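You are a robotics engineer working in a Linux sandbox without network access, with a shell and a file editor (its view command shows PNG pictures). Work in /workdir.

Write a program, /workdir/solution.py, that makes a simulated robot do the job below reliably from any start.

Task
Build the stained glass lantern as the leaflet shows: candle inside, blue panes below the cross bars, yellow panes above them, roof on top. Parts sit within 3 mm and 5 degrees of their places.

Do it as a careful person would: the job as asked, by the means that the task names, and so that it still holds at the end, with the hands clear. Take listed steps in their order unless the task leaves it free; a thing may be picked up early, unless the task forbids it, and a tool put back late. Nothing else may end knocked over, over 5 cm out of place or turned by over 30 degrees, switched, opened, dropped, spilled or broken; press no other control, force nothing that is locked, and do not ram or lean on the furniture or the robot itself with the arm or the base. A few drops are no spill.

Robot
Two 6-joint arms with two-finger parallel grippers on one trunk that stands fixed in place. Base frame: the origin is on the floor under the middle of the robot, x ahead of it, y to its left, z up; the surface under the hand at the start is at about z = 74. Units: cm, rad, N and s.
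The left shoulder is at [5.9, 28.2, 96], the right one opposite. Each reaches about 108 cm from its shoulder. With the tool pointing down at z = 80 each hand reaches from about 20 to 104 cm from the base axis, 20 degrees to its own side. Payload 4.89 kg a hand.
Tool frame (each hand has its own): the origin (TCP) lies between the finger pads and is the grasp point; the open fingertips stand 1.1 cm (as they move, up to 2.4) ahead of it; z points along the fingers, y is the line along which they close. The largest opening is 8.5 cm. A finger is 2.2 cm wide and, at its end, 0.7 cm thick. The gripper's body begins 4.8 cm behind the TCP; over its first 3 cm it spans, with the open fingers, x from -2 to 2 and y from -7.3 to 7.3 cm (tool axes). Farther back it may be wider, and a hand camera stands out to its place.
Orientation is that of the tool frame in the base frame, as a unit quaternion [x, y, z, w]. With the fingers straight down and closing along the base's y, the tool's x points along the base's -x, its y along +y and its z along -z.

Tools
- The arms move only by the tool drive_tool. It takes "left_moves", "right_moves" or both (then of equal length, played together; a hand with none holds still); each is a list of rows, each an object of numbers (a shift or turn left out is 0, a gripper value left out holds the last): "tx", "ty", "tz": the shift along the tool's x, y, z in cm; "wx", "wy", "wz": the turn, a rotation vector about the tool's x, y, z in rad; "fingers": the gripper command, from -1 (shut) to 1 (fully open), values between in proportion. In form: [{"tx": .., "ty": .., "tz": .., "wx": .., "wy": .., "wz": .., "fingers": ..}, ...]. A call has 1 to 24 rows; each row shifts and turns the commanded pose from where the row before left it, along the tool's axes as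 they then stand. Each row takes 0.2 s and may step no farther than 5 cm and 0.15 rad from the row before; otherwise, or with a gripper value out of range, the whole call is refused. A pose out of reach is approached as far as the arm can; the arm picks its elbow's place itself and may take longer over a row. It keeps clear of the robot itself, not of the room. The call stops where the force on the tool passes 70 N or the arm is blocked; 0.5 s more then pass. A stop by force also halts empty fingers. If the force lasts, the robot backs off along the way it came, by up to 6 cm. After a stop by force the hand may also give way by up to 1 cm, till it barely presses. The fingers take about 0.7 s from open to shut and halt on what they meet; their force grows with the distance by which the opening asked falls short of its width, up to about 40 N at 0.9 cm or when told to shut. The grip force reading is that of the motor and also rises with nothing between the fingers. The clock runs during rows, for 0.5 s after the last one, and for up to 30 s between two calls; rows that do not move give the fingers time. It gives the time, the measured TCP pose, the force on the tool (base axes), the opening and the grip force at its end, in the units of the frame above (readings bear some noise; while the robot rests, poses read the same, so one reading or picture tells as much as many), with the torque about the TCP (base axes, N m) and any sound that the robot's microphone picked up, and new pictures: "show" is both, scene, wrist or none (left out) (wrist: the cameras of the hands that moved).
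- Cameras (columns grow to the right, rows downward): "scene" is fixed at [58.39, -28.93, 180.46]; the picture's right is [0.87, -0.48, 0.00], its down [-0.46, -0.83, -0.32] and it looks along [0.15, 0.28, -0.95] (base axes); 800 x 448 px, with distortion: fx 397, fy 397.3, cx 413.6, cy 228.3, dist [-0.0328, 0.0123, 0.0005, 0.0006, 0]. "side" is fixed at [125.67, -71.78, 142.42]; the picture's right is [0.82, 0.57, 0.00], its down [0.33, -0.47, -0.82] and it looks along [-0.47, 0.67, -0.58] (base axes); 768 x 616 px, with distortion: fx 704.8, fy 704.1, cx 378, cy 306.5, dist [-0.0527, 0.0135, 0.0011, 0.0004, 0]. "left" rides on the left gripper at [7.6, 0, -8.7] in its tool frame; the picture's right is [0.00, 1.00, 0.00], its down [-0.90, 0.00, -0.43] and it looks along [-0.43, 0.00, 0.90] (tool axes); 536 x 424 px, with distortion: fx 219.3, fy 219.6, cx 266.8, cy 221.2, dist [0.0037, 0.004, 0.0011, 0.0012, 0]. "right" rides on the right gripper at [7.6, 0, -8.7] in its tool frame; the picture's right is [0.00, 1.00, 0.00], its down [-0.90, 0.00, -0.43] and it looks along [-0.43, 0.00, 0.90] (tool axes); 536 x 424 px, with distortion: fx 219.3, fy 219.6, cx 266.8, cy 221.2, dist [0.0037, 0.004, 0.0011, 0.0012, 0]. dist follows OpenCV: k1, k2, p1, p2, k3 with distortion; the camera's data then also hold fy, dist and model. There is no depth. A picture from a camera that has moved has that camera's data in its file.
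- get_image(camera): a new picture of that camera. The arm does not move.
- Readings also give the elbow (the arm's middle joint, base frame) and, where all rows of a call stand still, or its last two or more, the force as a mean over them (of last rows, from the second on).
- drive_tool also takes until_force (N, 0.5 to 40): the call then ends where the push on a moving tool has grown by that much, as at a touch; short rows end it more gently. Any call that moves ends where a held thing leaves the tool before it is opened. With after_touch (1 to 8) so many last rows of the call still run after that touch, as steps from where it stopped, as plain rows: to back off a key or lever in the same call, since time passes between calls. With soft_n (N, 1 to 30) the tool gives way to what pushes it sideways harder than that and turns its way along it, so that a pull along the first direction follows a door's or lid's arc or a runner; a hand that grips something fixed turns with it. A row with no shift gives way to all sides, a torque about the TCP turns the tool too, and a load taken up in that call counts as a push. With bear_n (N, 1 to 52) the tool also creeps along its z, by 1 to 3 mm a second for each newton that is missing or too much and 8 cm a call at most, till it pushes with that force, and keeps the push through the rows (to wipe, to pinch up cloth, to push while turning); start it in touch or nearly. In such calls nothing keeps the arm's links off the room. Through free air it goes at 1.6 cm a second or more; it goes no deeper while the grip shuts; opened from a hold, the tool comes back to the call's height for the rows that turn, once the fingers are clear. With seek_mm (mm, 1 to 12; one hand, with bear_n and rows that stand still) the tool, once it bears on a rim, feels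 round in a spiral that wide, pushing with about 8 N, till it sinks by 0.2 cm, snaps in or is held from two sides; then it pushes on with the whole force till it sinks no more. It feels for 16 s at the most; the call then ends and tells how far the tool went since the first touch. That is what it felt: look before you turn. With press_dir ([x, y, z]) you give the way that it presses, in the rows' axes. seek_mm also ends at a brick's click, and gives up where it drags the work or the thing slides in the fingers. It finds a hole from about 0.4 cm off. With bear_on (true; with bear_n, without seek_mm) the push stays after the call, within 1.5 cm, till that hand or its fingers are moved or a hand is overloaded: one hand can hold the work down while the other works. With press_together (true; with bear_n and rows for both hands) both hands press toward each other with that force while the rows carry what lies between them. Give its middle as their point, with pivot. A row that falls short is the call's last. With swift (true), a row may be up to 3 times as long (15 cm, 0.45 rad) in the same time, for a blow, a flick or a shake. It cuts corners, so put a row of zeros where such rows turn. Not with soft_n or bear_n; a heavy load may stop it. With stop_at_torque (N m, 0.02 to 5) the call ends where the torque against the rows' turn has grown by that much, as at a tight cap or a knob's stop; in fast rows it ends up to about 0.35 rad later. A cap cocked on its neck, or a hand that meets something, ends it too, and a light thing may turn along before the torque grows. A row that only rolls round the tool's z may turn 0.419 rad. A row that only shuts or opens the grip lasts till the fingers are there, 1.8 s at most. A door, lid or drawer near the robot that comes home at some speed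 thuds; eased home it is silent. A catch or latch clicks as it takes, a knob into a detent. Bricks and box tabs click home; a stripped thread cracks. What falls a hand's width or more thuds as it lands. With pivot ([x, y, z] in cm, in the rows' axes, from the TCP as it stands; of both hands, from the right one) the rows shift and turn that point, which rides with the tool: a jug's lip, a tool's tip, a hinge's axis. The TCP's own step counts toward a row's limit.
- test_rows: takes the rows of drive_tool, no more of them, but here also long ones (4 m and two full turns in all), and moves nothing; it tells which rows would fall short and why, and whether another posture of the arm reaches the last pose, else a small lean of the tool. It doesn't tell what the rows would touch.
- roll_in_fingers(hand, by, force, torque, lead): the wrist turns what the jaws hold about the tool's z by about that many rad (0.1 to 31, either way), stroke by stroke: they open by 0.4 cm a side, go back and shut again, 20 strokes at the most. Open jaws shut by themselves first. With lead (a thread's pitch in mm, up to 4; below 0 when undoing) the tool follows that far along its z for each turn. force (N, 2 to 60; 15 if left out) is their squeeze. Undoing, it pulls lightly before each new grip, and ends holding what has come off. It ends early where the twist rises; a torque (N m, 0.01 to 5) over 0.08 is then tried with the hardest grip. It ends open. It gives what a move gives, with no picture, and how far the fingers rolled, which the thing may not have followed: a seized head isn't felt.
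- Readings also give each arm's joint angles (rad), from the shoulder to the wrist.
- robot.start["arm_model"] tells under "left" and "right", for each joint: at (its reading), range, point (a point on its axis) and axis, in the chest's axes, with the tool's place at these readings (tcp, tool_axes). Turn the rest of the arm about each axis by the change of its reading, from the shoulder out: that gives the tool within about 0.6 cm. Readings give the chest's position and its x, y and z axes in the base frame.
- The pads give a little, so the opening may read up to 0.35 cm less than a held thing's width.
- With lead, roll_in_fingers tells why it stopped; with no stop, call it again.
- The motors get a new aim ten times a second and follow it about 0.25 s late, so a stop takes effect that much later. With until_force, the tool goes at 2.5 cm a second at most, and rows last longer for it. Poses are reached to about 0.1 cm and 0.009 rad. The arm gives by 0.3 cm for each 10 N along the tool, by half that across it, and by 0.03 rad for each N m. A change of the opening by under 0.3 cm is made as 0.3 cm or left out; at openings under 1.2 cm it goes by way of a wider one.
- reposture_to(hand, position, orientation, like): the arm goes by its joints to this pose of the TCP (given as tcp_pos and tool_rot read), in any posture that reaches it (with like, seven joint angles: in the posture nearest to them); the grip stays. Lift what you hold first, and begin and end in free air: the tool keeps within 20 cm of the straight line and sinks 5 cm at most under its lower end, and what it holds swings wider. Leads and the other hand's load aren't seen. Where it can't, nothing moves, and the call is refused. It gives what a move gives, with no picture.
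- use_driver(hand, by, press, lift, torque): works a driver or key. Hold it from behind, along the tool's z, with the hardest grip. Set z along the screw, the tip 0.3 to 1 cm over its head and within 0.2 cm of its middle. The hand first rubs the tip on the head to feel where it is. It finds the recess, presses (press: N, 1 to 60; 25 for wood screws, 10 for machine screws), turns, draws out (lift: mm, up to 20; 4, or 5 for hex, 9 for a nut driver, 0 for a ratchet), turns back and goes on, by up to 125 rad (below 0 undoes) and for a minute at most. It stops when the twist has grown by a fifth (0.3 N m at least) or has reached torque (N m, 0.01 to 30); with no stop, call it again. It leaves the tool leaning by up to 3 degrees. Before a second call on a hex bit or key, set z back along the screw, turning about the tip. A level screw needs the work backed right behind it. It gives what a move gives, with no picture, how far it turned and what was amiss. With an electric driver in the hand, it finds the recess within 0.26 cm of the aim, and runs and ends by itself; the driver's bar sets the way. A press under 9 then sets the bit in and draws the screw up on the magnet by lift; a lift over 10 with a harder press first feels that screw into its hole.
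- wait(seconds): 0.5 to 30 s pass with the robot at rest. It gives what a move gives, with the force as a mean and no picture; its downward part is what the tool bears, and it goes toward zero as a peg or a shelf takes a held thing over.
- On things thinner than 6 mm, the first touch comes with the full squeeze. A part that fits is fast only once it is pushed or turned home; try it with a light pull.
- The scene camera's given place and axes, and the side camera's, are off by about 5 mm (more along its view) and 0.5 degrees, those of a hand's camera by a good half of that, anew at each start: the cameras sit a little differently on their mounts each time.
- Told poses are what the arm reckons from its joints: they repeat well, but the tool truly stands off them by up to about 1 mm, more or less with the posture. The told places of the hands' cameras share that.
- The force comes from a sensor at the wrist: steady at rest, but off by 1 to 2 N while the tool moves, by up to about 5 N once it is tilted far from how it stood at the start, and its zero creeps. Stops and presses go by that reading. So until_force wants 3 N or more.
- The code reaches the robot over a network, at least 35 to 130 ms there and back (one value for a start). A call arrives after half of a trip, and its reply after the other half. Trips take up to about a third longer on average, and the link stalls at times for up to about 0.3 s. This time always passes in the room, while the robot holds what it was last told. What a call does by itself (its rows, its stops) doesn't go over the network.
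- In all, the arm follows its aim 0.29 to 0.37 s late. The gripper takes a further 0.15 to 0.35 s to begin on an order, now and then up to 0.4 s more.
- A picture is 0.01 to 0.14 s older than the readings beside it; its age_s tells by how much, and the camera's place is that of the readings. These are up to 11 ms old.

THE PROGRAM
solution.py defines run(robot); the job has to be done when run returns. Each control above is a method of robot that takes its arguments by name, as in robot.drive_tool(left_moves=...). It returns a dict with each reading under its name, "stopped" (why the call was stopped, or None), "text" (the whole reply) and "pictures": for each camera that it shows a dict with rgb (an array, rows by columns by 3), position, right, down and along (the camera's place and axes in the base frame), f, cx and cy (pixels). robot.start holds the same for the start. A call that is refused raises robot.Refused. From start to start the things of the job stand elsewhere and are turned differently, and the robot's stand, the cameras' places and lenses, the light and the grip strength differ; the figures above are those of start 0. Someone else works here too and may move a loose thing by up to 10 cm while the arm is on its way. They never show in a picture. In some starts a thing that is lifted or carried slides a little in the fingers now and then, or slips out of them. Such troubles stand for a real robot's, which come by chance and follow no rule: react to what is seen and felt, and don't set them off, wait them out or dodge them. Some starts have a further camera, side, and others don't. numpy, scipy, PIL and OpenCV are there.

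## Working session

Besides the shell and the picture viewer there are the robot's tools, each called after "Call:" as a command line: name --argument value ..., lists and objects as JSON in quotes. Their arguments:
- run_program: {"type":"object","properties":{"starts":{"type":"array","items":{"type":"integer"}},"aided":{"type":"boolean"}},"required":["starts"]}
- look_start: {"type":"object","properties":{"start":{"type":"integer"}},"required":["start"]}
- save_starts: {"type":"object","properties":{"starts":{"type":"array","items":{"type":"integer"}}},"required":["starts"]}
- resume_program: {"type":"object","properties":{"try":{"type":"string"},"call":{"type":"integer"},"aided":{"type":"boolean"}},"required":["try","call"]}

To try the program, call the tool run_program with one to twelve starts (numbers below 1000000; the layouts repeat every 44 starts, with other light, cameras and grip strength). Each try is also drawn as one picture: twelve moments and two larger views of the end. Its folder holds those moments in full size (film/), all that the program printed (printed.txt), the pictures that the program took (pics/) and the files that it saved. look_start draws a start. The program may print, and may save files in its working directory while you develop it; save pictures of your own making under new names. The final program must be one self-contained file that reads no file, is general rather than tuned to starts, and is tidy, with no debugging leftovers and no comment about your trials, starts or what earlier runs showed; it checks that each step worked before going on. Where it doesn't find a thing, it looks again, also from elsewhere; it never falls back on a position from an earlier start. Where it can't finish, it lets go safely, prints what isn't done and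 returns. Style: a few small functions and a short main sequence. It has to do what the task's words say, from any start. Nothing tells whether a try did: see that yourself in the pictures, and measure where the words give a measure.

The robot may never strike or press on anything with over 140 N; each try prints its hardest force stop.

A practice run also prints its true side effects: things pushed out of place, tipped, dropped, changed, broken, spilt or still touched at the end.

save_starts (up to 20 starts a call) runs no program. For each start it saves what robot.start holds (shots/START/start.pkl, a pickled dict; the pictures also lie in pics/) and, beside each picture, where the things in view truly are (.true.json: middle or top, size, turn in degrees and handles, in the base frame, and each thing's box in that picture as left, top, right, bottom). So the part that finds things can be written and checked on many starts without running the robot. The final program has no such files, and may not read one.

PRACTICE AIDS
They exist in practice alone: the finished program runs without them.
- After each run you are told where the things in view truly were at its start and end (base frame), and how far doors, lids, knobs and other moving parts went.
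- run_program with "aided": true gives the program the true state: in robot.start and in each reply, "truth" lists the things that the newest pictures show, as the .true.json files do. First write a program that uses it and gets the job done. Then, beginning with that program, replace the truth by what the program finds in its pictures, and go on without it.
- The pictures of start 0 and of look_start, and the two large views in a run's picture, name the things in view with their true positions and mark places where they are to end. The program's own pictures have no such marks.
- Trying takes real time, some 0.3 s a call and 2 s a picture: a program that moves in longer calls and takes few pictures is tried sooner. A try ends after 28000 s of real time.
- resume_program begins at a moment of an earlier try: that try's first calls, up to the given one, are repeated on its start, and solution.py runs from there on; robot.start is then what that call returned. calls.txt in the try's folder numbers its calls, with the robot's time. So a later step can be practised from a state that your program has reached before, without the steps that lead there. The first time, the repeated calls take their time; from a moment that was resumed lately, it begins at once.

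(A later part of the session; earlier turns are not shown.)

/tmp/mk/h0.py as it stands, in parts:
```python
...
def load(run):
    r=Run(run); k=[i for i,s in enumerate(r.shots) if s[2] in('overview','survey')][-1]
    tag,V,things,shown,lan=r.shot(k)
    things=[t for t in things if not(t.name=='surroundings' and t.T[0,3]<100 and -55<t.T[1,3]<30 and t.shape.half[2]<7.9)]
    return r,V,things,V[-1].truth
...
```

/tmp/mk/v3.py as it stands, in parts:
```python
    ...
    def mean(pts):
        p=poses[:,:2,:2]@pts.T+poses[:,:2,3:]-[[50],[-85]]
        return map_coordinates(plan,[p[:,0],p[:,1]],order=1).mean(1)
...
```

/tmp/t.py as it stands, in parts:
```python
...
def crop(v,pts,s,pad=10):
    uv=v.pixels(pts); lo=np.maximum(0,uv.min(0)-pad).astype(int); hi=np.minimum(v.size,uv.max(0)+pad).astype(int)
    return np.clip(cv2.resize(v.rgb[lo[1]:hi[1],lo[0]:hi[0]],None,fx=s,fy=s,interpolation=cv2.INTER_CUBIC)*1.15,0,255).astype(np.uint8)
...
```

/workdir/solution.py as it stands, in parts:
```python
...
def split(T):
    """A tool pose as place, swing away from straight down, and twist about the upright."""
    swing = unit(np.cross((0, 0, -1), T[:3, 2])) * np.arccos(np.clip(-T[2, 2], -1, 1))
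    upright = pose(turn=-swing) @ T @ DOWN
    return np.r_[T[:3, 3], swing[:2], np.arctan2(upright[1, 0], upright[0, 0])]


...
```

Call:
run_program --starts '[102,108,111,116,134]'

```text
start 102: the program ran to its end; ended at 1376 s after 653 calls; force stops 0; side effects: none; picture: runs/021_start102/film.png
truly, at the start (base frame, cm): lantern foot middle [77.9, -16.7, 75.6], turned 67.0 degrees; candle sleeve middle [72.4, -29.5, 76.0], turned -89.0 degrees; battery candle middle [72.5, -36.5, 77.8], turned -89.0 degrees; corner post middle [80.6, -43.9, 82.1], turned -89.0 degrees; lantern pane middle [84.8, 16.7, 77.3], turned -90.0 degrees; lantern pane middle [74.4, 16.7, 77.3], turned -90.0 degrees; cross bar middle [84.8, -1.9, 75.1], turned -90.0 degrees; corner post middle [80.7, -50.7, 82.1], turned -89.0 degrees; lantern pane middle [84.8, 7.5, 77.3], turned -90.0 degrees; lantern pane middle [74.4, 7.5, 77.3], turned -90.0 degrees; cross bar middle [79.6, -1.9, 75.1], turned -90.0 degrees; corner post middle [73.6, -44.0, 82.1], turned -89.0 degrees; lantern pane middle [79.6, 16.7, 77.3], turned -90.0 degrees; lantern pane middle [69.2, 16.7, 77.3], turned -90.0 degrees; cross bar middle [74.4, -1.9, 75.1], turned -90.0 degrees; corner post middle [73.7, -50.8, 82.1], turned -89.0 degrees
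truly, at the end (base frame, cm): lantern foot middle [77.9, -16.7, 75.6], turned 67.0 degrees; candle sleeve middle [77.9, -16.7, 78.0], turned -107.0 degrees; battery candle middle [77.8, -16.7, 80.2], turned -67.0 degrees; corner post middle [72.9, -18.7, 82.3], turned -113.0 degrees; lantern pane middle [74.5, -15.2, 79.9], turned -113.0 degrees; lantern pane middle [74.4, -15.1, 86.3], turned -113.0 degrees; cross bar middle [74.4, -15.2, 83.1], turned -113.0 degrees; corner post middle [75.9, -11.7, 82.3], turned -113.0 degrees; lantern pane middle [79.4, -13.2, 79.9], turned 157.0 degrees; lantern pane middle [76.4, -20.2, 86.3], turned 157.0 degrees; cross bar middle [79.4, -13.2, 83.1], turned 157.0 degrees; corner post middle [79.9, -21.7, 82.3], turned -113.0 degrees; lantern pane middle [76.4, -20.3, 79.9], turned -23.0 degrees; lantern pane middle [79.4, -13.2, 86.3], turned 156.0 degrees; cross bar middle [76.4, -20.2, 83.1], turned -23.0 degrees; corner post middle [82.9, -14.7, 82.3], turned -113.0 degrees
Setback: the cross bar is not where it was.
The lantern is built.

start 108: the program ran to its end; ended at 1202 s after 557 calls; force stops 0; side effects: none; picture: runs/021_start108/film.png
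truly, at the start (base frame, cm): lantern foot middle [81.2, -16.3, 75.6], turned -83.0 degrees; candle sleeve middle [69.3, -31.4, 76.0], turned 120.0 degrees; battery candle middle [71.7, -38.2, 77.8], turned 164.0 degrees; corner post middle [78.0, -43.5, 82.1], turned -90.0 degrees; lantern pane middle [84.4, 16.3, 77.3], turned -89.0 degrees; lantern pane middle [74.0, 16.2, 77.3], turned -89.0 degrees; cross bar middle [84.6, -2.3, 75.1], turned -89.0 degrees; corner post middle [78.0, -50.3, 82.1], turned -90.0 degrees; lantern pane middle [84.5, 7.1, 77.3], turned -89.0 degrees; lantern pane middle [74.1, 7.0, 77.3], turned -89.0 degrees; cross bar middle [79.4, -2.4, 75.1], turned -89.0 degrees; corner post middle [71.0, -43.5, 82.1], turned -90.0 degrees; lantern pane middle [79.2, 16.2, 77.3], turned -89.0 degrees; lantern pane middle [68.8, 16.1, 77.3], turned -89.0 degrees; cross bar middle [74.2, -2.4, 75.1], turned -89.0 degrees; corner post middle [71.0, -50.3, 82.1], turned -90.0 degrees
truly, at the end (base frame, cm): lantern foot middle [81.2, -16.3, 75.6], turned -83.0 degrees; candle sleeve middle [81.2, -16.4, 78.0], turned 120.0 degrees; battery candle middle [81.2, -16.4, 80.2], turned 126.0 degrees; corner post middle [84.4, -12.1, 82.3], turned -83.0 degrees; lantern pane middle [80.7, -12.6, 79.9], turned -173.0 degrees; lantern pane middle [80.6, -12.6, 86.3], turned 7.0 degrees; cross bar middle [80.7, -12.6, 83.1], turned 7.0 degrees; corner post middle [76.9, -13.0, 82.3], turned -83.0 degrees; lantern pane middle [77.5, -16.8, 79.9], turned -83.0 degrees; lantern pane middle [84.9, -15.9, 86.3], turned -82.0 degrees; cross bar middle [77.5, -16.8, 83.1], turned -83.0 degrees; corner post middle [85.4, -19.6, 82.3], turned -83.0 degrees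; lantern pane middle [84.9, -15.8, 79.9], turned -83.0 degrees; lantern pane middle [77.4, -16.9, 86.3], turned -83.0 degrees; cross bar middle [84.9, -15.8, 83.1], turned -82.0 degrees; corner post middle [77.9, -20.6, 82.3], turned -83.0 degrees
The lantern is built.

start 111: the program ran to its end; ended at 1742 s after 830 calls; force stops 0; side effects: none; picture: runs/021_start111/film.png
truly, at the start (base frame, cm): lantern foot middle [89.7, -12.0, 75.6], turned -99.0 degrees; candle sleeve middle [76.3, -24.9, 76.0], turned 135.0 degrees; battery candle middle [74.4, -34.4, 77.8], turned 74.0 degrees; corner post middle [83.0, -38.5, 82.1], turned -90.0 degrees; lantern pane middle [90.2, 22.7, 77.3], turned -87.0 degrees; lantern pane middle [79.8, 22.0, 77.3], turned -87.0 degrees; cross bar middle [80.6, -7.4, 74.5], turned -86.0 degrees; corner post middle [83.0, -45.3, 82.1], turned -90.0 degrees; lantern pane middle [90.7, 13.5, 77.3], turned -87.0 degrees; lantern pane middle [80.4, 12.9, 77.3], turned -87.0 degrees; cross bar middle [87.4, 4.4, 75.1], turned -34.0 degrees; corner post middle [76.0, -38.5, 82.1], turned -90.0 degrees; lantern pane middle [85.0, 22.4, 77.3], turned -87.0 degrees; lantern pane middle [74.6, 21.7, 77.3], turned -87.0 degrees; cross bar middle [80.9, 3.5, 75.1], turned -87.0 degrees; corner post middle [76.0, -45.3, 82.1], turned -90.0 degrees
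truly, at the end (base frame, cm): lantern foot middle [81.8, -13.0, 75.6], turned -99.0 degrees; candle sleeve middle [81.8, -12.9, 78.0], turned 126.0 degrees; battery candle middle [81.8, -12.9, 80.2], turned 73.0 degrees; corner post middle [78.7, -8.6, 82.3], turned -99.0 degrees; lantern pane middle [78.1, -12.3, 79.9], turned -99.0 degrees; lantern pane middle [78.1, -12.4, 86.3], turned -99.0 degrees; cross bar middle [82.4, -9.3, 83.1], turned 171.0 degrees; corner post middle [77.5, -16.1, 82.3], turned -99.0 degrees; lantern pane middle [82.4, -9.2, 79.9], turned 171.0 degrees; lantern pane middle [81.2, -16.8, 86.3], turned -10.0 degrees; cross bar middle [78.1, -12.4, 83.1], turned 81.0 degrees; corner post middle [86.2, -9.8, 82.3], turned -99.0 degrees; lantern pane middle [85.7, -13.5, 79.9], turned 81.0 degrees; lantern pane middle [82.4, -9.2, 86.3], turned 171.0 degrees; cross bar middle [81.2, -16.7, 83.1], turned -9.0 degrees; corner post middle [85.0, -17.3, 82.3], turned -99.0 degrees
Setback: the post slipped out of the right hand.
Setback: the cross bar is not where it was.
Setback: the yellow pane slipped out of the right hand.
The lantern is built.

start 116: the program ran to its end; ended at 1189 s after 577 calls; force stops 0; side effects: none; picture: runs/021_start116/film.png
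truly, at the start (base frame, cm): lantern foot middle [85.0, -14.3, 75.6], turned 94.0 degrees; candle sleeve middle [74.6, -29.1, 76.0], turned -93.0 degrees; battery candle middle [74.2, -36.1, 77.8], turned -93.0 degrees; corner post middle [81.8, -44.0, 82.1], turned -93.0 degrees; lantern pane middle [84.8, 16.7, 77.3], turned -90.0 degrees; lantern pane middle [74.4, 16.7, 77.3], turned -90.0 degrees; cross bar middle [71.7, -16.0, 74.5], turned 19.0 degrees; corner post middle [81.4, -50.8, 82.1], turned -93.0 degrees; lantern pane middle [84.8, 7.5, 77.3], turned -90.0 degrees; lantern pane middle [74.4, 7.5, 77.3], turned -90.0 degrees; cross bar middle [79.6, -1.9, 75.1], turned -90.0 degrees; corner post middle [74.8, -43.6, 82.1], turned -93.0 degrees; lantern pane middle [79.6, 16.7, 77.3], turned -90.0 degrees; lantern pane middle [69.2, 16.7, 77.3], turned -90.0 degrees; cross bar middle [76.4, -0.8, 75.1], turned 80.0 degrees; corner post middle [74.4, -50.4, 82.1], turned -93.0 degrees
truly, at the end (base frame, cm): lantern foot middle [82.4, -14.4, 75.6], turned 94.0 degrees; candle sleeve middle [82.4, -14.4, 78.0], turned -95.0 degrees; battery candle middle [82.4, -14.4, 80.2], turned -80.0 degrees; corner post middle [78.8, -18.4, 82.3], turned -86.0 degrees; lantern pane middle [78.6, -14.7, 79.9], turned 94.0 degrees; lantern pane middle [78.5, -14.7, 86.3], turned -86.0 degrees; cross bar middle [86.2, -14.1, 83.1], turned -86.0 degrees; corner post middle [78.3, -10.8, 82.3], turned -86.0 degrees; lantern pane middle [82.1, -10.6, 79.9], turned -176.0 degrees; lantern pane middle [82.6, -18.1, 86.3], turned 3.0 degrees; cross bar middle [78.6, -14.7, 83.1], turned -86.0 degrees; corner post middle [86.4, -18.0, 82.3], turned -86.0 degrees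; lantern pane middle [82.6, -18.1, 79.9], turned 4.0 degrees; lantern pane middle [82.2, -10.5, 86.3], turned 4.0 degrees; cross bar middle [82.1, -10.6, 83.1], turned 4.0 degrees; corner post middle [85.9, -10.3, 82.3], turned -86.0 degrees
The lantern is built.

start 134: the program ran to its end; ended at 1244 s after 602 calls; force stops 0; side effects: none; picture: runs/021_start134/film.png
truly, at the start (base frame, cm): lantern foot middle [89.7, -14.8, 75.6], turned 81.0 degrees; candle sleeve middle [70.8, -29.0, 76.0], turned -86.0 degrees; battery candle middle [71.3, -36.0, 77.8], turned -86.0 degrees; corner post middle [79.7, -43.0, 82.1], turned -86.0 degrees; lantern pane middle [84.8, 16.7, 77.3], turned -90.0 degrees; lantern pane middle [74.4, 16.7, 77.3], turned -90.0 degrees; cross bar middle [84.8, -1.9, 75.1], turned -90.0 degrees; corner post middle [80.1, -49.8, 82.1], turned -86.0 degrees; lantern pane middle [84.8, 7.5, 77.3], turned -90.0 degrees; lantern pane middle [74.4, 7.5, 77.3], turned -90.0 degrees; cross bar middle [75.3, -10.5, 74.5], turned -67.0 degrees; corner post middle [72.7, -43.4, 82.1], turned -86.0 degrees; lantern pane middle [79.6, 16.7, 77.3], turned -90.0 degrees; lantern pane middle [69.2, 16.7, 77.3], turned -90.0 degrees; cross bar middle [74.4, -1.9, 75.1], turned -90.0 degrees; corner post middle [73.1, -50.2, 82.1], turned -86.0 degrees
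truly, at the end (base frame, cm): lantern foot middle [83.0, -16.9, 75.6], turned 80.0 degrees; candle sleeve middle [83.0, -16.9, 78.0], turned -91.0 degrees; battery candle middle [83.0, -16.9, 80.2], turned -86.0 degrees; corner post middle [78.6, -20.0, 82.3], turned -100.0 degrees; lantern pane middle [79.3, -16.2, 79.9], turned -100.0 degrees; lantern pane middle [79.3, -16.2, 86.3], turned -100.0 degrees; cross bar middle [83.7, -13.1, 83.1], turned 170.0 degrees; corner post middle [79.9, -12.5, 82.3], turned -99.0 degrees; lantern pane middle [83.7, -13.2, 79.9], turned -10.0 degrees; lantern pane middle [82.3, -20.7, 86.3], turned 170.0 degrees; cross bar middle [82.3, -20.6, 83.1], turned 170.0 degrees; corner post middle [86.1, -21.2, 82.3], turned -100.0 degrees; lantern pane middle [82.3, -20.6, 79.9], turned -10.0 degrees; lantern pane middle [83.7, -13.2, 86.3], turned 170.0 degrees; cross bar middle [86.8, -17.6, 83.1], turned -100.0 degrees; corner post middle [87.4, -13.8, 82.3], turned -100.0 degrees
The lantern is built.
```

```bash
cd /workdir; cat > /tmp/chk.py <<'E'
import numpy as np
# order: foot, sleeve, candle, then (post, pane, pane, bar) x3, post ; x y z turn
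D={
40:"83.7 -20.8 75.6 -13;83.7 -20.8 78.0 0;83.6 -20.8 80.2 0;79.1 -23.7 82.3 -103;80.0 -19.9 79.9 -103;80.1 -19.9 86.3 -103;84.6 -17.1 83.1 167;80.8 -16.3 82.3 -103;84.5 -17.0 79.9 167;82.9 -24.5 86.3 167;80.1 -19.9 83.1 -103;86.5 -25.4 82.3 -103;82.8 -24.5 79.9 -13;84.6 -17.1 86.3 167;82.9 -24.5 83.1 167;88.2 -18.0 82.3 -103",
41:"84.5 -26.0 75.6 100;84.4 -25.9 78.0 0;84.4 -25.9 80.2 0;87.6 -21.6 82.3 -80;83.9 -22.2 79.9 -170;83.8 -22.2 86.3 -170;83.9 -22.2 83.1 -169;80.1 -22.9 82.3 -80;88.2 -25.3 79.9 101;88.2 -25.2 86.3 100;80.7 -26.7 83.1 -79;88.9 -29.0 82.3 -80;80.7 -26.7 79.9 101;80.7 -26.7 86.3 100;88.2 -25.3 83.1 100;81.5 -30.4 82.3 -79",
42:"82.8 -15.9 75.6 -90;82.8 -15.9 78.0 0;82.8 -15.9 80.2 0;79.0 -19.7 82.3 -90;79.1 -16.0 79.9 90;79.0 -16.0 86.3 -90;79.0 -16.0 83.1 -90;79.0 -12.1 82.3 -90;82.8 -12.1 79.9 0;82.9 -19.7 86.3 0;82.8 -12.2 83.1 0;86.6 -19.7 82.3 -90;82.9 -19.7 79.9 0;82.8 -12.2 86.3 0;82.9 -19.7 83.1 0;86.6 -12.1 82.3 -90",
43:"78.1 -24.2 75.6 -3;78.1 -24.2 78.0 0;78.0 -24.2 80.2 0;74.0 -27.8 82.3 -93;74.2 -24.0 79.9 87;74.3 -23.9 86.3 -93;74.3 -24.0 83.1 87;74.5 -20.2 82.3 -93;77.9 -28.0 79.9 -3;77.8 -28.0 86.3 177;78.3 -20.4 83.1 -3;81.6 -28.3 82.3 -93;78.3 -20.5 79.9 -3;78.3 -20.4 86.3 -4;77.8 -27.9 83.1 -3;82.1 -20.7 82.3 -93",
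99:"86.8 -26.5 75.6 -101;86.8 -26.5 78.0 0;86.8 -26.5 80.2 0;82.3 -29.5 82.3 -101;83.1 -25.8 79.9 -101;83.0 -25.8 86.3 79;83.1 -25.8 83.1 -101;83.7 -22.1 82.3 -101;87.5 -22.7 79.9 169;87.5 -22.7 86.3 -11;87.5 -22.8 83.1 -11;89.8 -31.0 82.3 -101;86.1 -30.2 79.9 -11;86.1 -30.2 86.3 -11;86.1 -30.3 83.1 -11;91.2 -23.5 82.3 -101",
102:"77.9 -16.7 75.6 67;77.9 -16.7 78.0 0;77.8 -16.7 80.2 0;72.9 -18.7 82.3 -113;74.5 -15.2 79.9 -113;74.4 -15.1 86.3 -113;74.4 -15.2 83.1 -113;75.9 -11.7 82.3 -113;79.4 -13.2 79.9 157;76.4 -20.2 86.3 157;79.4 -13.2 83.1 157;79.9 -21.7 82.3 -113;76.4 -20.3 79.9 -23;79.4 -13.2 86.3 156;76.4 -20.2 83.1 -23;82.9 -14.7 82.3 -113",
108:"81.2 -16.3 75.6 -83;81.2 -16.4 78.0 0;81.2 -16.4 80.2 0;84.4 -12.1 82.3 -83;80.7 -12.6 79.9 -173;80.6 -12.6 86.3 7;80.7 -12.6 83.1 7;76.9 -13.0 82.3 -83;77.5 -16.8 79.9 -83;84.9 -15.9 86.3 -82;77.5 -16.8 83.1 -83;85.4 -19.6 82.3 -83;84.9 -15.8 79.9 -83;77.4 -16.9 86.3 -83;84.9 -15.8 83.1 -82;77.9 -20.6 82.3 -83",
111:"81.8 -13.0 75.6 -99;81.8 -12.9 78.0 0;81.8 -12.9 80.2 0;78.7 -8.6 82.3 -99;78.1 -12.3 79.9 -99;78.1 -12.4 86.3 -99;82.4 -9.3 83.1 171;77.5 -16.1 82.3 -99;82.4 -9.2 79.9 171;81.2 -16.8 86.3 -10;78.1 -12.4 83.1 81;86.2 -9.8 82.3 -99;85.7 -13.5 79.9 81;82.4 -9.2 86.3 171;81.2 -16.7 83.1 -9;85.0 -17.3 82.3 -99",
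116:"82.4 -14.4 75.6 94;82.4 -14.4 78.0 0;82.4 -14.4 80.2 0;78.8 -18.4 82.3 -86;78.6 -14.7 79.9 94;78.5 -14.7 86.3 -86;86.2 -14.1 83.1 -86;78.3 -10.8 82.3 -86;82.1 -10.6 79.9 -176;82.6 -18.1 86.3 3;78.6 -14.7 83.1 -86;86.4 -18.0 82.3 -86;82.6 -18.1 79.9 4;82.2 -10.5 86.3 4;82.1 -10.6 83.1 4;85.9 -10.3 82.3 -86",
134:"83.0 -16.9 75.6 80;83.0 -16.9 78.0 0;83.0 -16.9 80.2 0;78.6 -20.0 82.3 -100;79.3 -16.2 79.9 -100;79.3 -16.2 86.3 -100;83.7 -13.1 83.1 170;79.9 -12.5 82.3 -99;83.7 -13.2 79.9 -10;82.3 -20.7 86.3 170;82.3 -20.6 83.1 170;86.1 -21.2 82.3 -100;82.3 -20.6 79.9 -10;83.7 -13.2 86.3 170;86.8 -17.6 83.1 -100;87.4 -13.8 82.3 -100"}
C=[(3.8,3.8),(-3.8,3.8),(-3.8,-3.8),(3.8,-3.8)]; S=[(3.8,0),(0,3.8),(-3.8,0),(0,-3.8)]
seats=np.array([(0,0,78),(0,0,80.2)]+[(*c,82.3) for c in C]+[(*s,z) for s in S for z in(79.9,83.1,86.3)])
for k,v in D.items():
    a=np.array([r.split() for r in v.split(';')],float); t=np.radians(a[0,3]); R=np.array([[np.cos(t),np.sin(t)],[-np.sin(t),np.cos(t)]])
    p=np.c_[(a[1:,:2]-a[0,:2])@R.T,a[1:,2]]; d=np.linalg.norm(p[:,None]-seats,axis=2)
    print(k,'max %.1f mm'%(10*d.min(1).max()),'distinct',len(set(d.argmin(1))),'max turn',abs((a[3:,3]-a[0,3]+45)%90-45).max())
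E
python /tmp/chk.py
python - <<'E'
import glob,numpy as np
from PIL import Image,ImageDraw
ds=sorted(glob.glob('/workdir/runs/020_start*')+glob.glob('/workdir/runs/021_start*'))
W=Image.new('RGB',(1500,840))
for i,d in enumerate(ds):
    im=Image.open(sorted(glob.glob(d+'/film/*.png'))[-1]).convert('RGB')
    c=im.crop((340,130,540,410)).resize((300,420),Image.LANCZOS); ImageDraw.Draw(c).text((4,4),d[-8:],fill='white')
    W.paste(c,(300*(i%5),420*(i//5)))
W.save('/tmp/a.png')
E
cmp solution.py runs/021_start134/solution.py && cmp solution.py runs/020_start40/solution.py && echo same
```

```text
40 max 1.1 mm distinct 15 max turn 0.0
41 max 1.5 mm distinct 15 max turn 1.0
42 max 1.4 mm distinct 15 max turn 0.0
43 max 1.4 mm distinct 15 max turn 1.0
99 max 1.1 mm distinct 15 max turn 0.0
102 max 1.2 mm distinct 15 max turn 1.0
108 max 1.5 mm distinct 15 max turn 1.0
111 max 1.7 mm distinct 15 max turn 1.0
116 max 1.3 mm distinct 15 max turn 1.0
134 max 1.0 mm distinct 15 max turn 1.0
same
```

View /tmp/a.png

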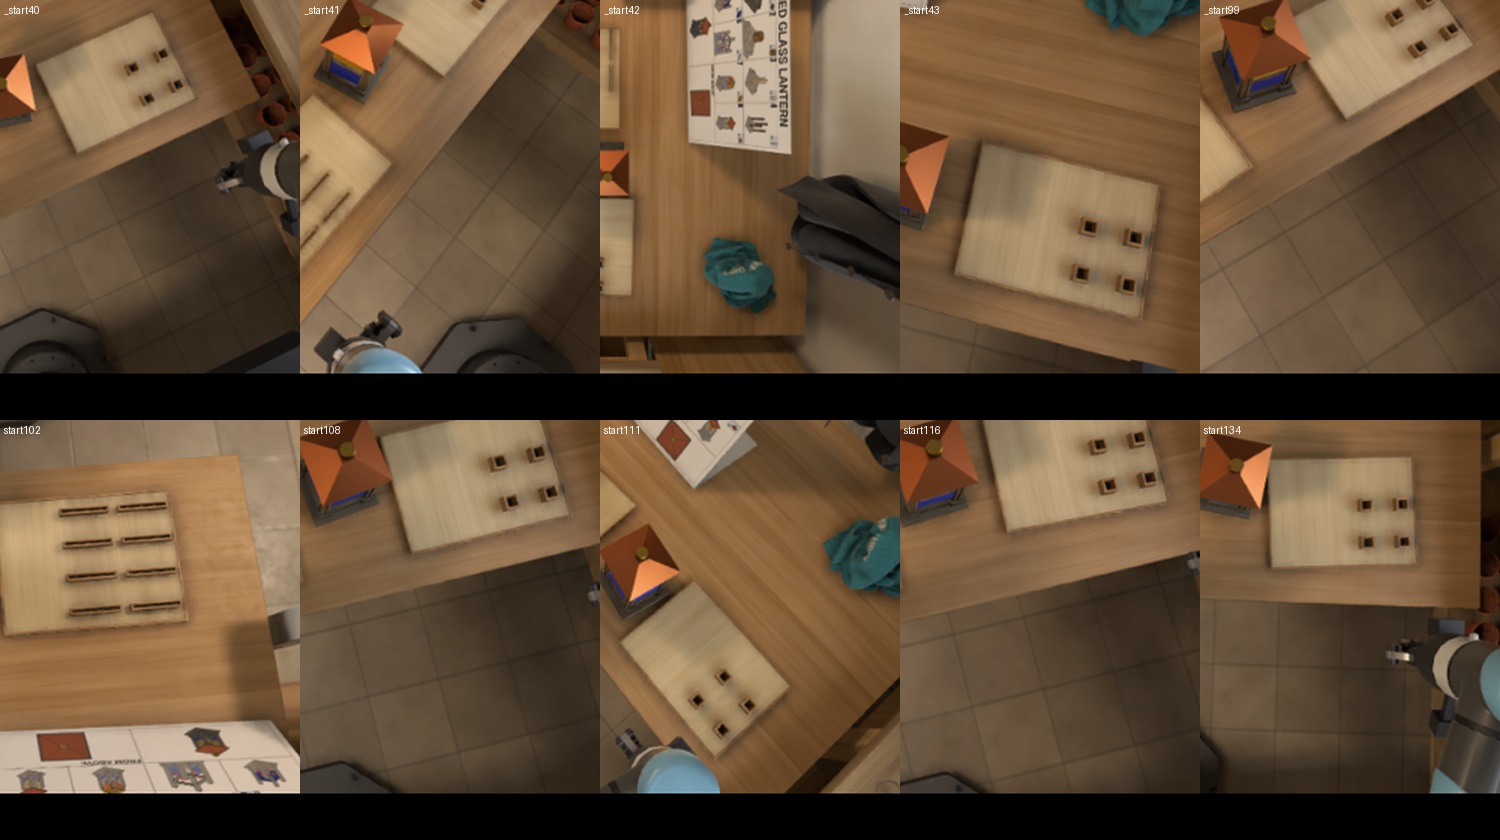

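```bash
cd /workdir; ls runs/021_start102/pics | head -8; python - <<'E'
import glob,json,numpy as np,cv2,re
from PIL import Image,ImageDraw
F={40:(83.7,-20.8,-13),41:(84.5,-26.0,100),42:(82.8,-15.9,-90),43:(78.1,-24.2,-3),99:(86.8,-26.5,-101),102:(77.9,-16.7,67),108:(81.2,-16.3,-83),111:(81.8,-13,-99),116:(82.4,-14.4,94),134:(83,-16.9,80)}
ds=sorted(glob.glob('/workdir/runs/020_start*')+glob.glob('/workdir/runs/021_start*'))
W=Image.new('RGB',(1600,640))
for i,d in enumerate(ds):
    s=int(d.split('start')[1]); im=Image.open(sorted(glob.glob(d+'/film/*.png'))[-1]).convert('RGB')
    js=glob.glob(d+'/pics/*scene.json')
    if not js: print(s,'no camera data',im.size); continue
    c=json.load(open(sorted(js)[0])); R=np.array([c['right'],c['down'],c['along']]); 
    W0=Image.open(sorted(js)[0][:-4]+'png').size; k=im.size[0]/W0[0]
    x,y,t=F[s]; t=np.radians(t); M=np.array([[np.cos(t),-np.sin(t)],[np.sin(t),np.cos(t)]])
    def P(h,z):
        p=np.c_[np.array([[h,h],[-h,h],[-h,-h],[h,-h]])@M.T+(x,y),[74+z]*4]; l=(p-c['position'])@R.T
        return (l[:,:2]/l[:,2:]*c['f']+(c['cx'],c['cy']))*k
    eave,foot=P(5.42,15.95),P(5.8,0.7); m=np.r_[eave,foot].mean(0).round(); r=int(np.abs(np.r_[eave,foot]-m).max()+10)
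    cr=im.crop((m[0]-r,m[1]-r,m[0]+r,m[1]+r)).resize((320,320),Image.LANCZOS); dr=ImageDraw.Draw(cr)
    for q,col in((eave,'cyan'),(foot,'lime')):
        for u,v in (q-m+r)*160/r: dr.ellipse((u-2,v-2,u+2,v+2),outline=col)
    dr.text((4,4),str(s),fill='white'); W.paste(cr,(320*(i%5),320*(i//5)))
W.save('/tmp/a.png')
E
```

```text
000_left.json
000_left.png
000_right.json
000_right.png
000_scene.json
000_scene.png
000_side.json
000_side.png
```

View /tmp/a.png

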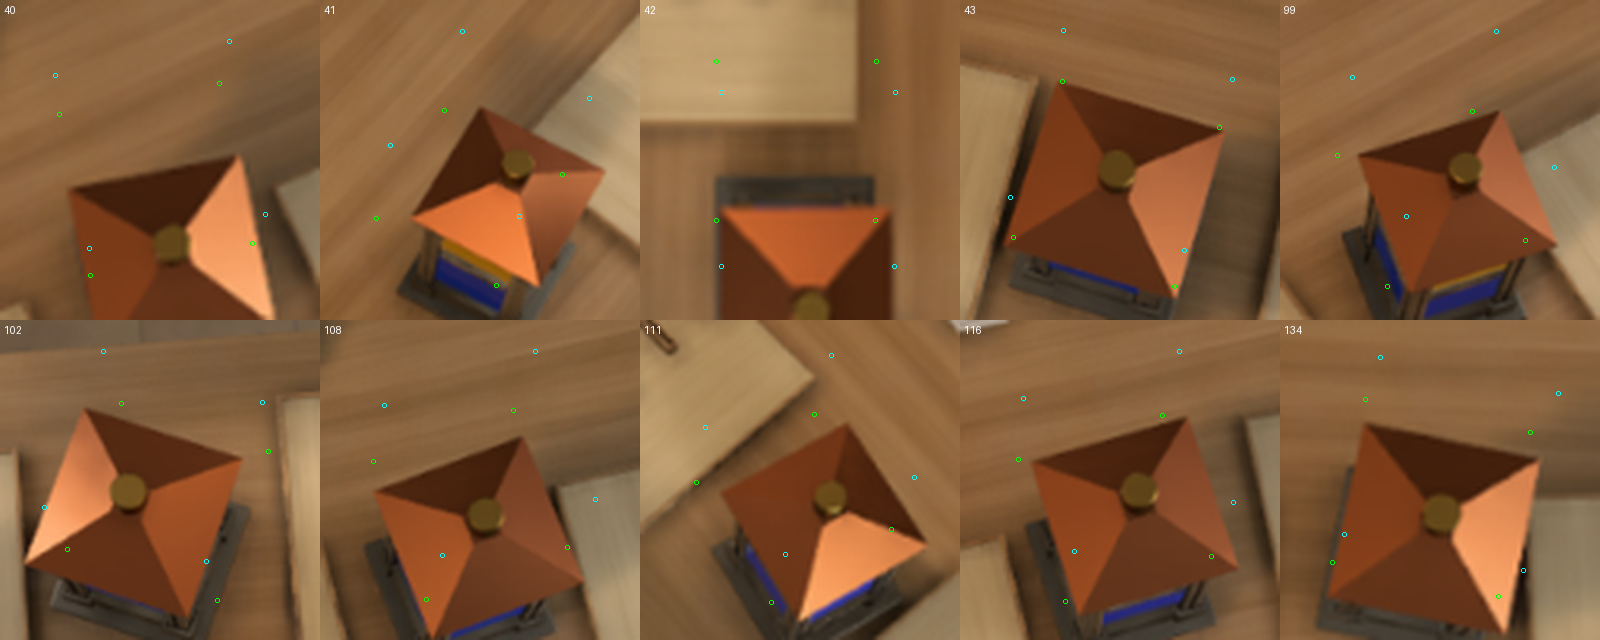

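```bash
cd /workdir; python - <<'E'
import glob,json,numpy as np,cv2,re
from PIL import Image,ImageDraw
F={40:(83.7,-20.8,-13),41:(84.5,-26.0,100),42:(82.8,-15.9,-90),43:(78.1,-24.2,-3),99:(86.8,-26.5,-101),102:(77.9,-16.7,67),108:(81.2,-16.3,-83),111:(81.8,-13,-99),116:(82.4,-14.4,94),134:(83,-16.9,80)}
ds=sorted(glob.glob('/workdir/runs/020_start*')+glob.glob('/workdir/runs/021_start*'))
W=Image.new('RGB',(1600,640))
for i,d in enumerate(ds):
    s=int(d.split('start')[1]); im=Image.open(sorted(glob.glob(d+'/film/*.png'))[-1]).convert('RGB')
    c=json.load(open(d+'/pics/000_scene.json')); R=np.array([c['right'],c['down'],c['along']]); 
    W0=np.array(Image.open(d+'/pics/000_scene.png').size); k=(im.size/W0).min(); off=(im.size-k*W0)/2; print(s,im.size,W0,off)
    x,y,t=F[s]; t=np.radians(t); M=np.array([[np.cos(t),-np.sin(t)],[np.sin(t),np.cos(t)]])
    def P(h,z):
        p=np.c_[np.array([[h,h],[-h,h],[-h,-h],[h,-h]])@M.T+(x,y),[74+z]*4]; l=(p-c['position'])@R.T
        u=l[:,:2]/l[:,2:]; u=u*(1+c['dist'][0]*(u**2).sum(1,keepdims=True))
        return (u*c['f']+(c['cx'],c['cy']))*k+off
    eave,foot=P(5.42,15.95),P(5.8,0.7); m=np.r_[eave,foot].mean(0).round(); r=int(np.abs(np.r_[eave,foot]-m).max()+10)
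    cr=im.crop((m[0]-r,m[1]-r,m[0]+r,m[1]+r)).resize((320,320),Image.LANCZOS); dr=ImageDraw.Draw(cr)
    for q,col in((eave,'cyan'),(foot,'lime')):
        for u,v in (q-m+r)*160/r: dr.ellipse((u-2,v-2,u+2,v+2),outline=col)
    dr.text((4,4),str(s),fill='white'); W.paste(cr,(320*(i%5),320*(i//5)))
W.save('/tmp/a.png')
E
```

```text
40 (640, 400) [800 448] [ 0.  20.8]
41 (640, 400) [800 448] [ 0.  20.8]
42 (640, 400) [800 448] [ 0.  20.8]
43 (640, 400) [800 448] [ 0.  20.8]
99 (640, 400) [800 448] [ 0.  20.8]
102 (640, 400) [800 448] [ 0.  20.8]
108 (640, 400) [800 448] [ 0.  20.8]
111 (640, 400) [800 448] [ 0.  20.8]
116 (640, 400) [800 448] [ 0.  20.8]
134 (640, 400) [800 448] [ 0.  20.8]
```

View /tmp/a.png

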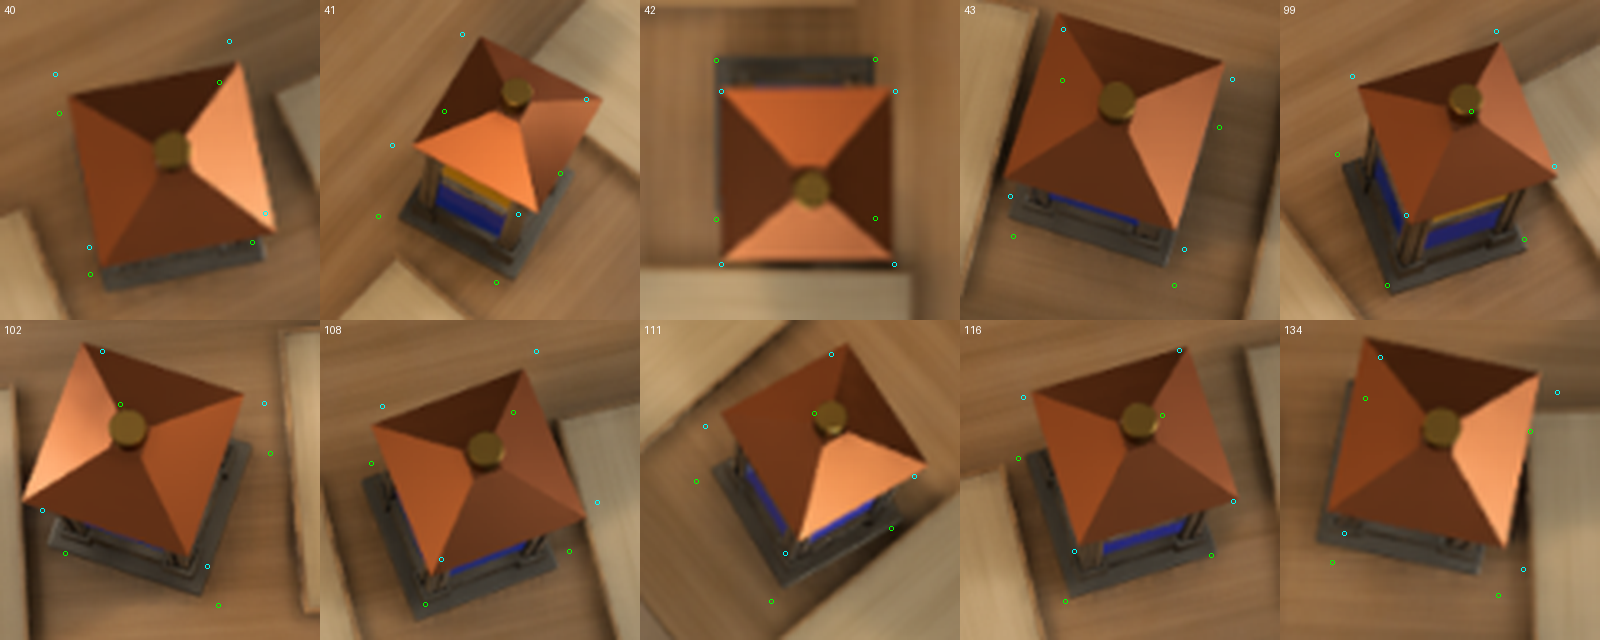

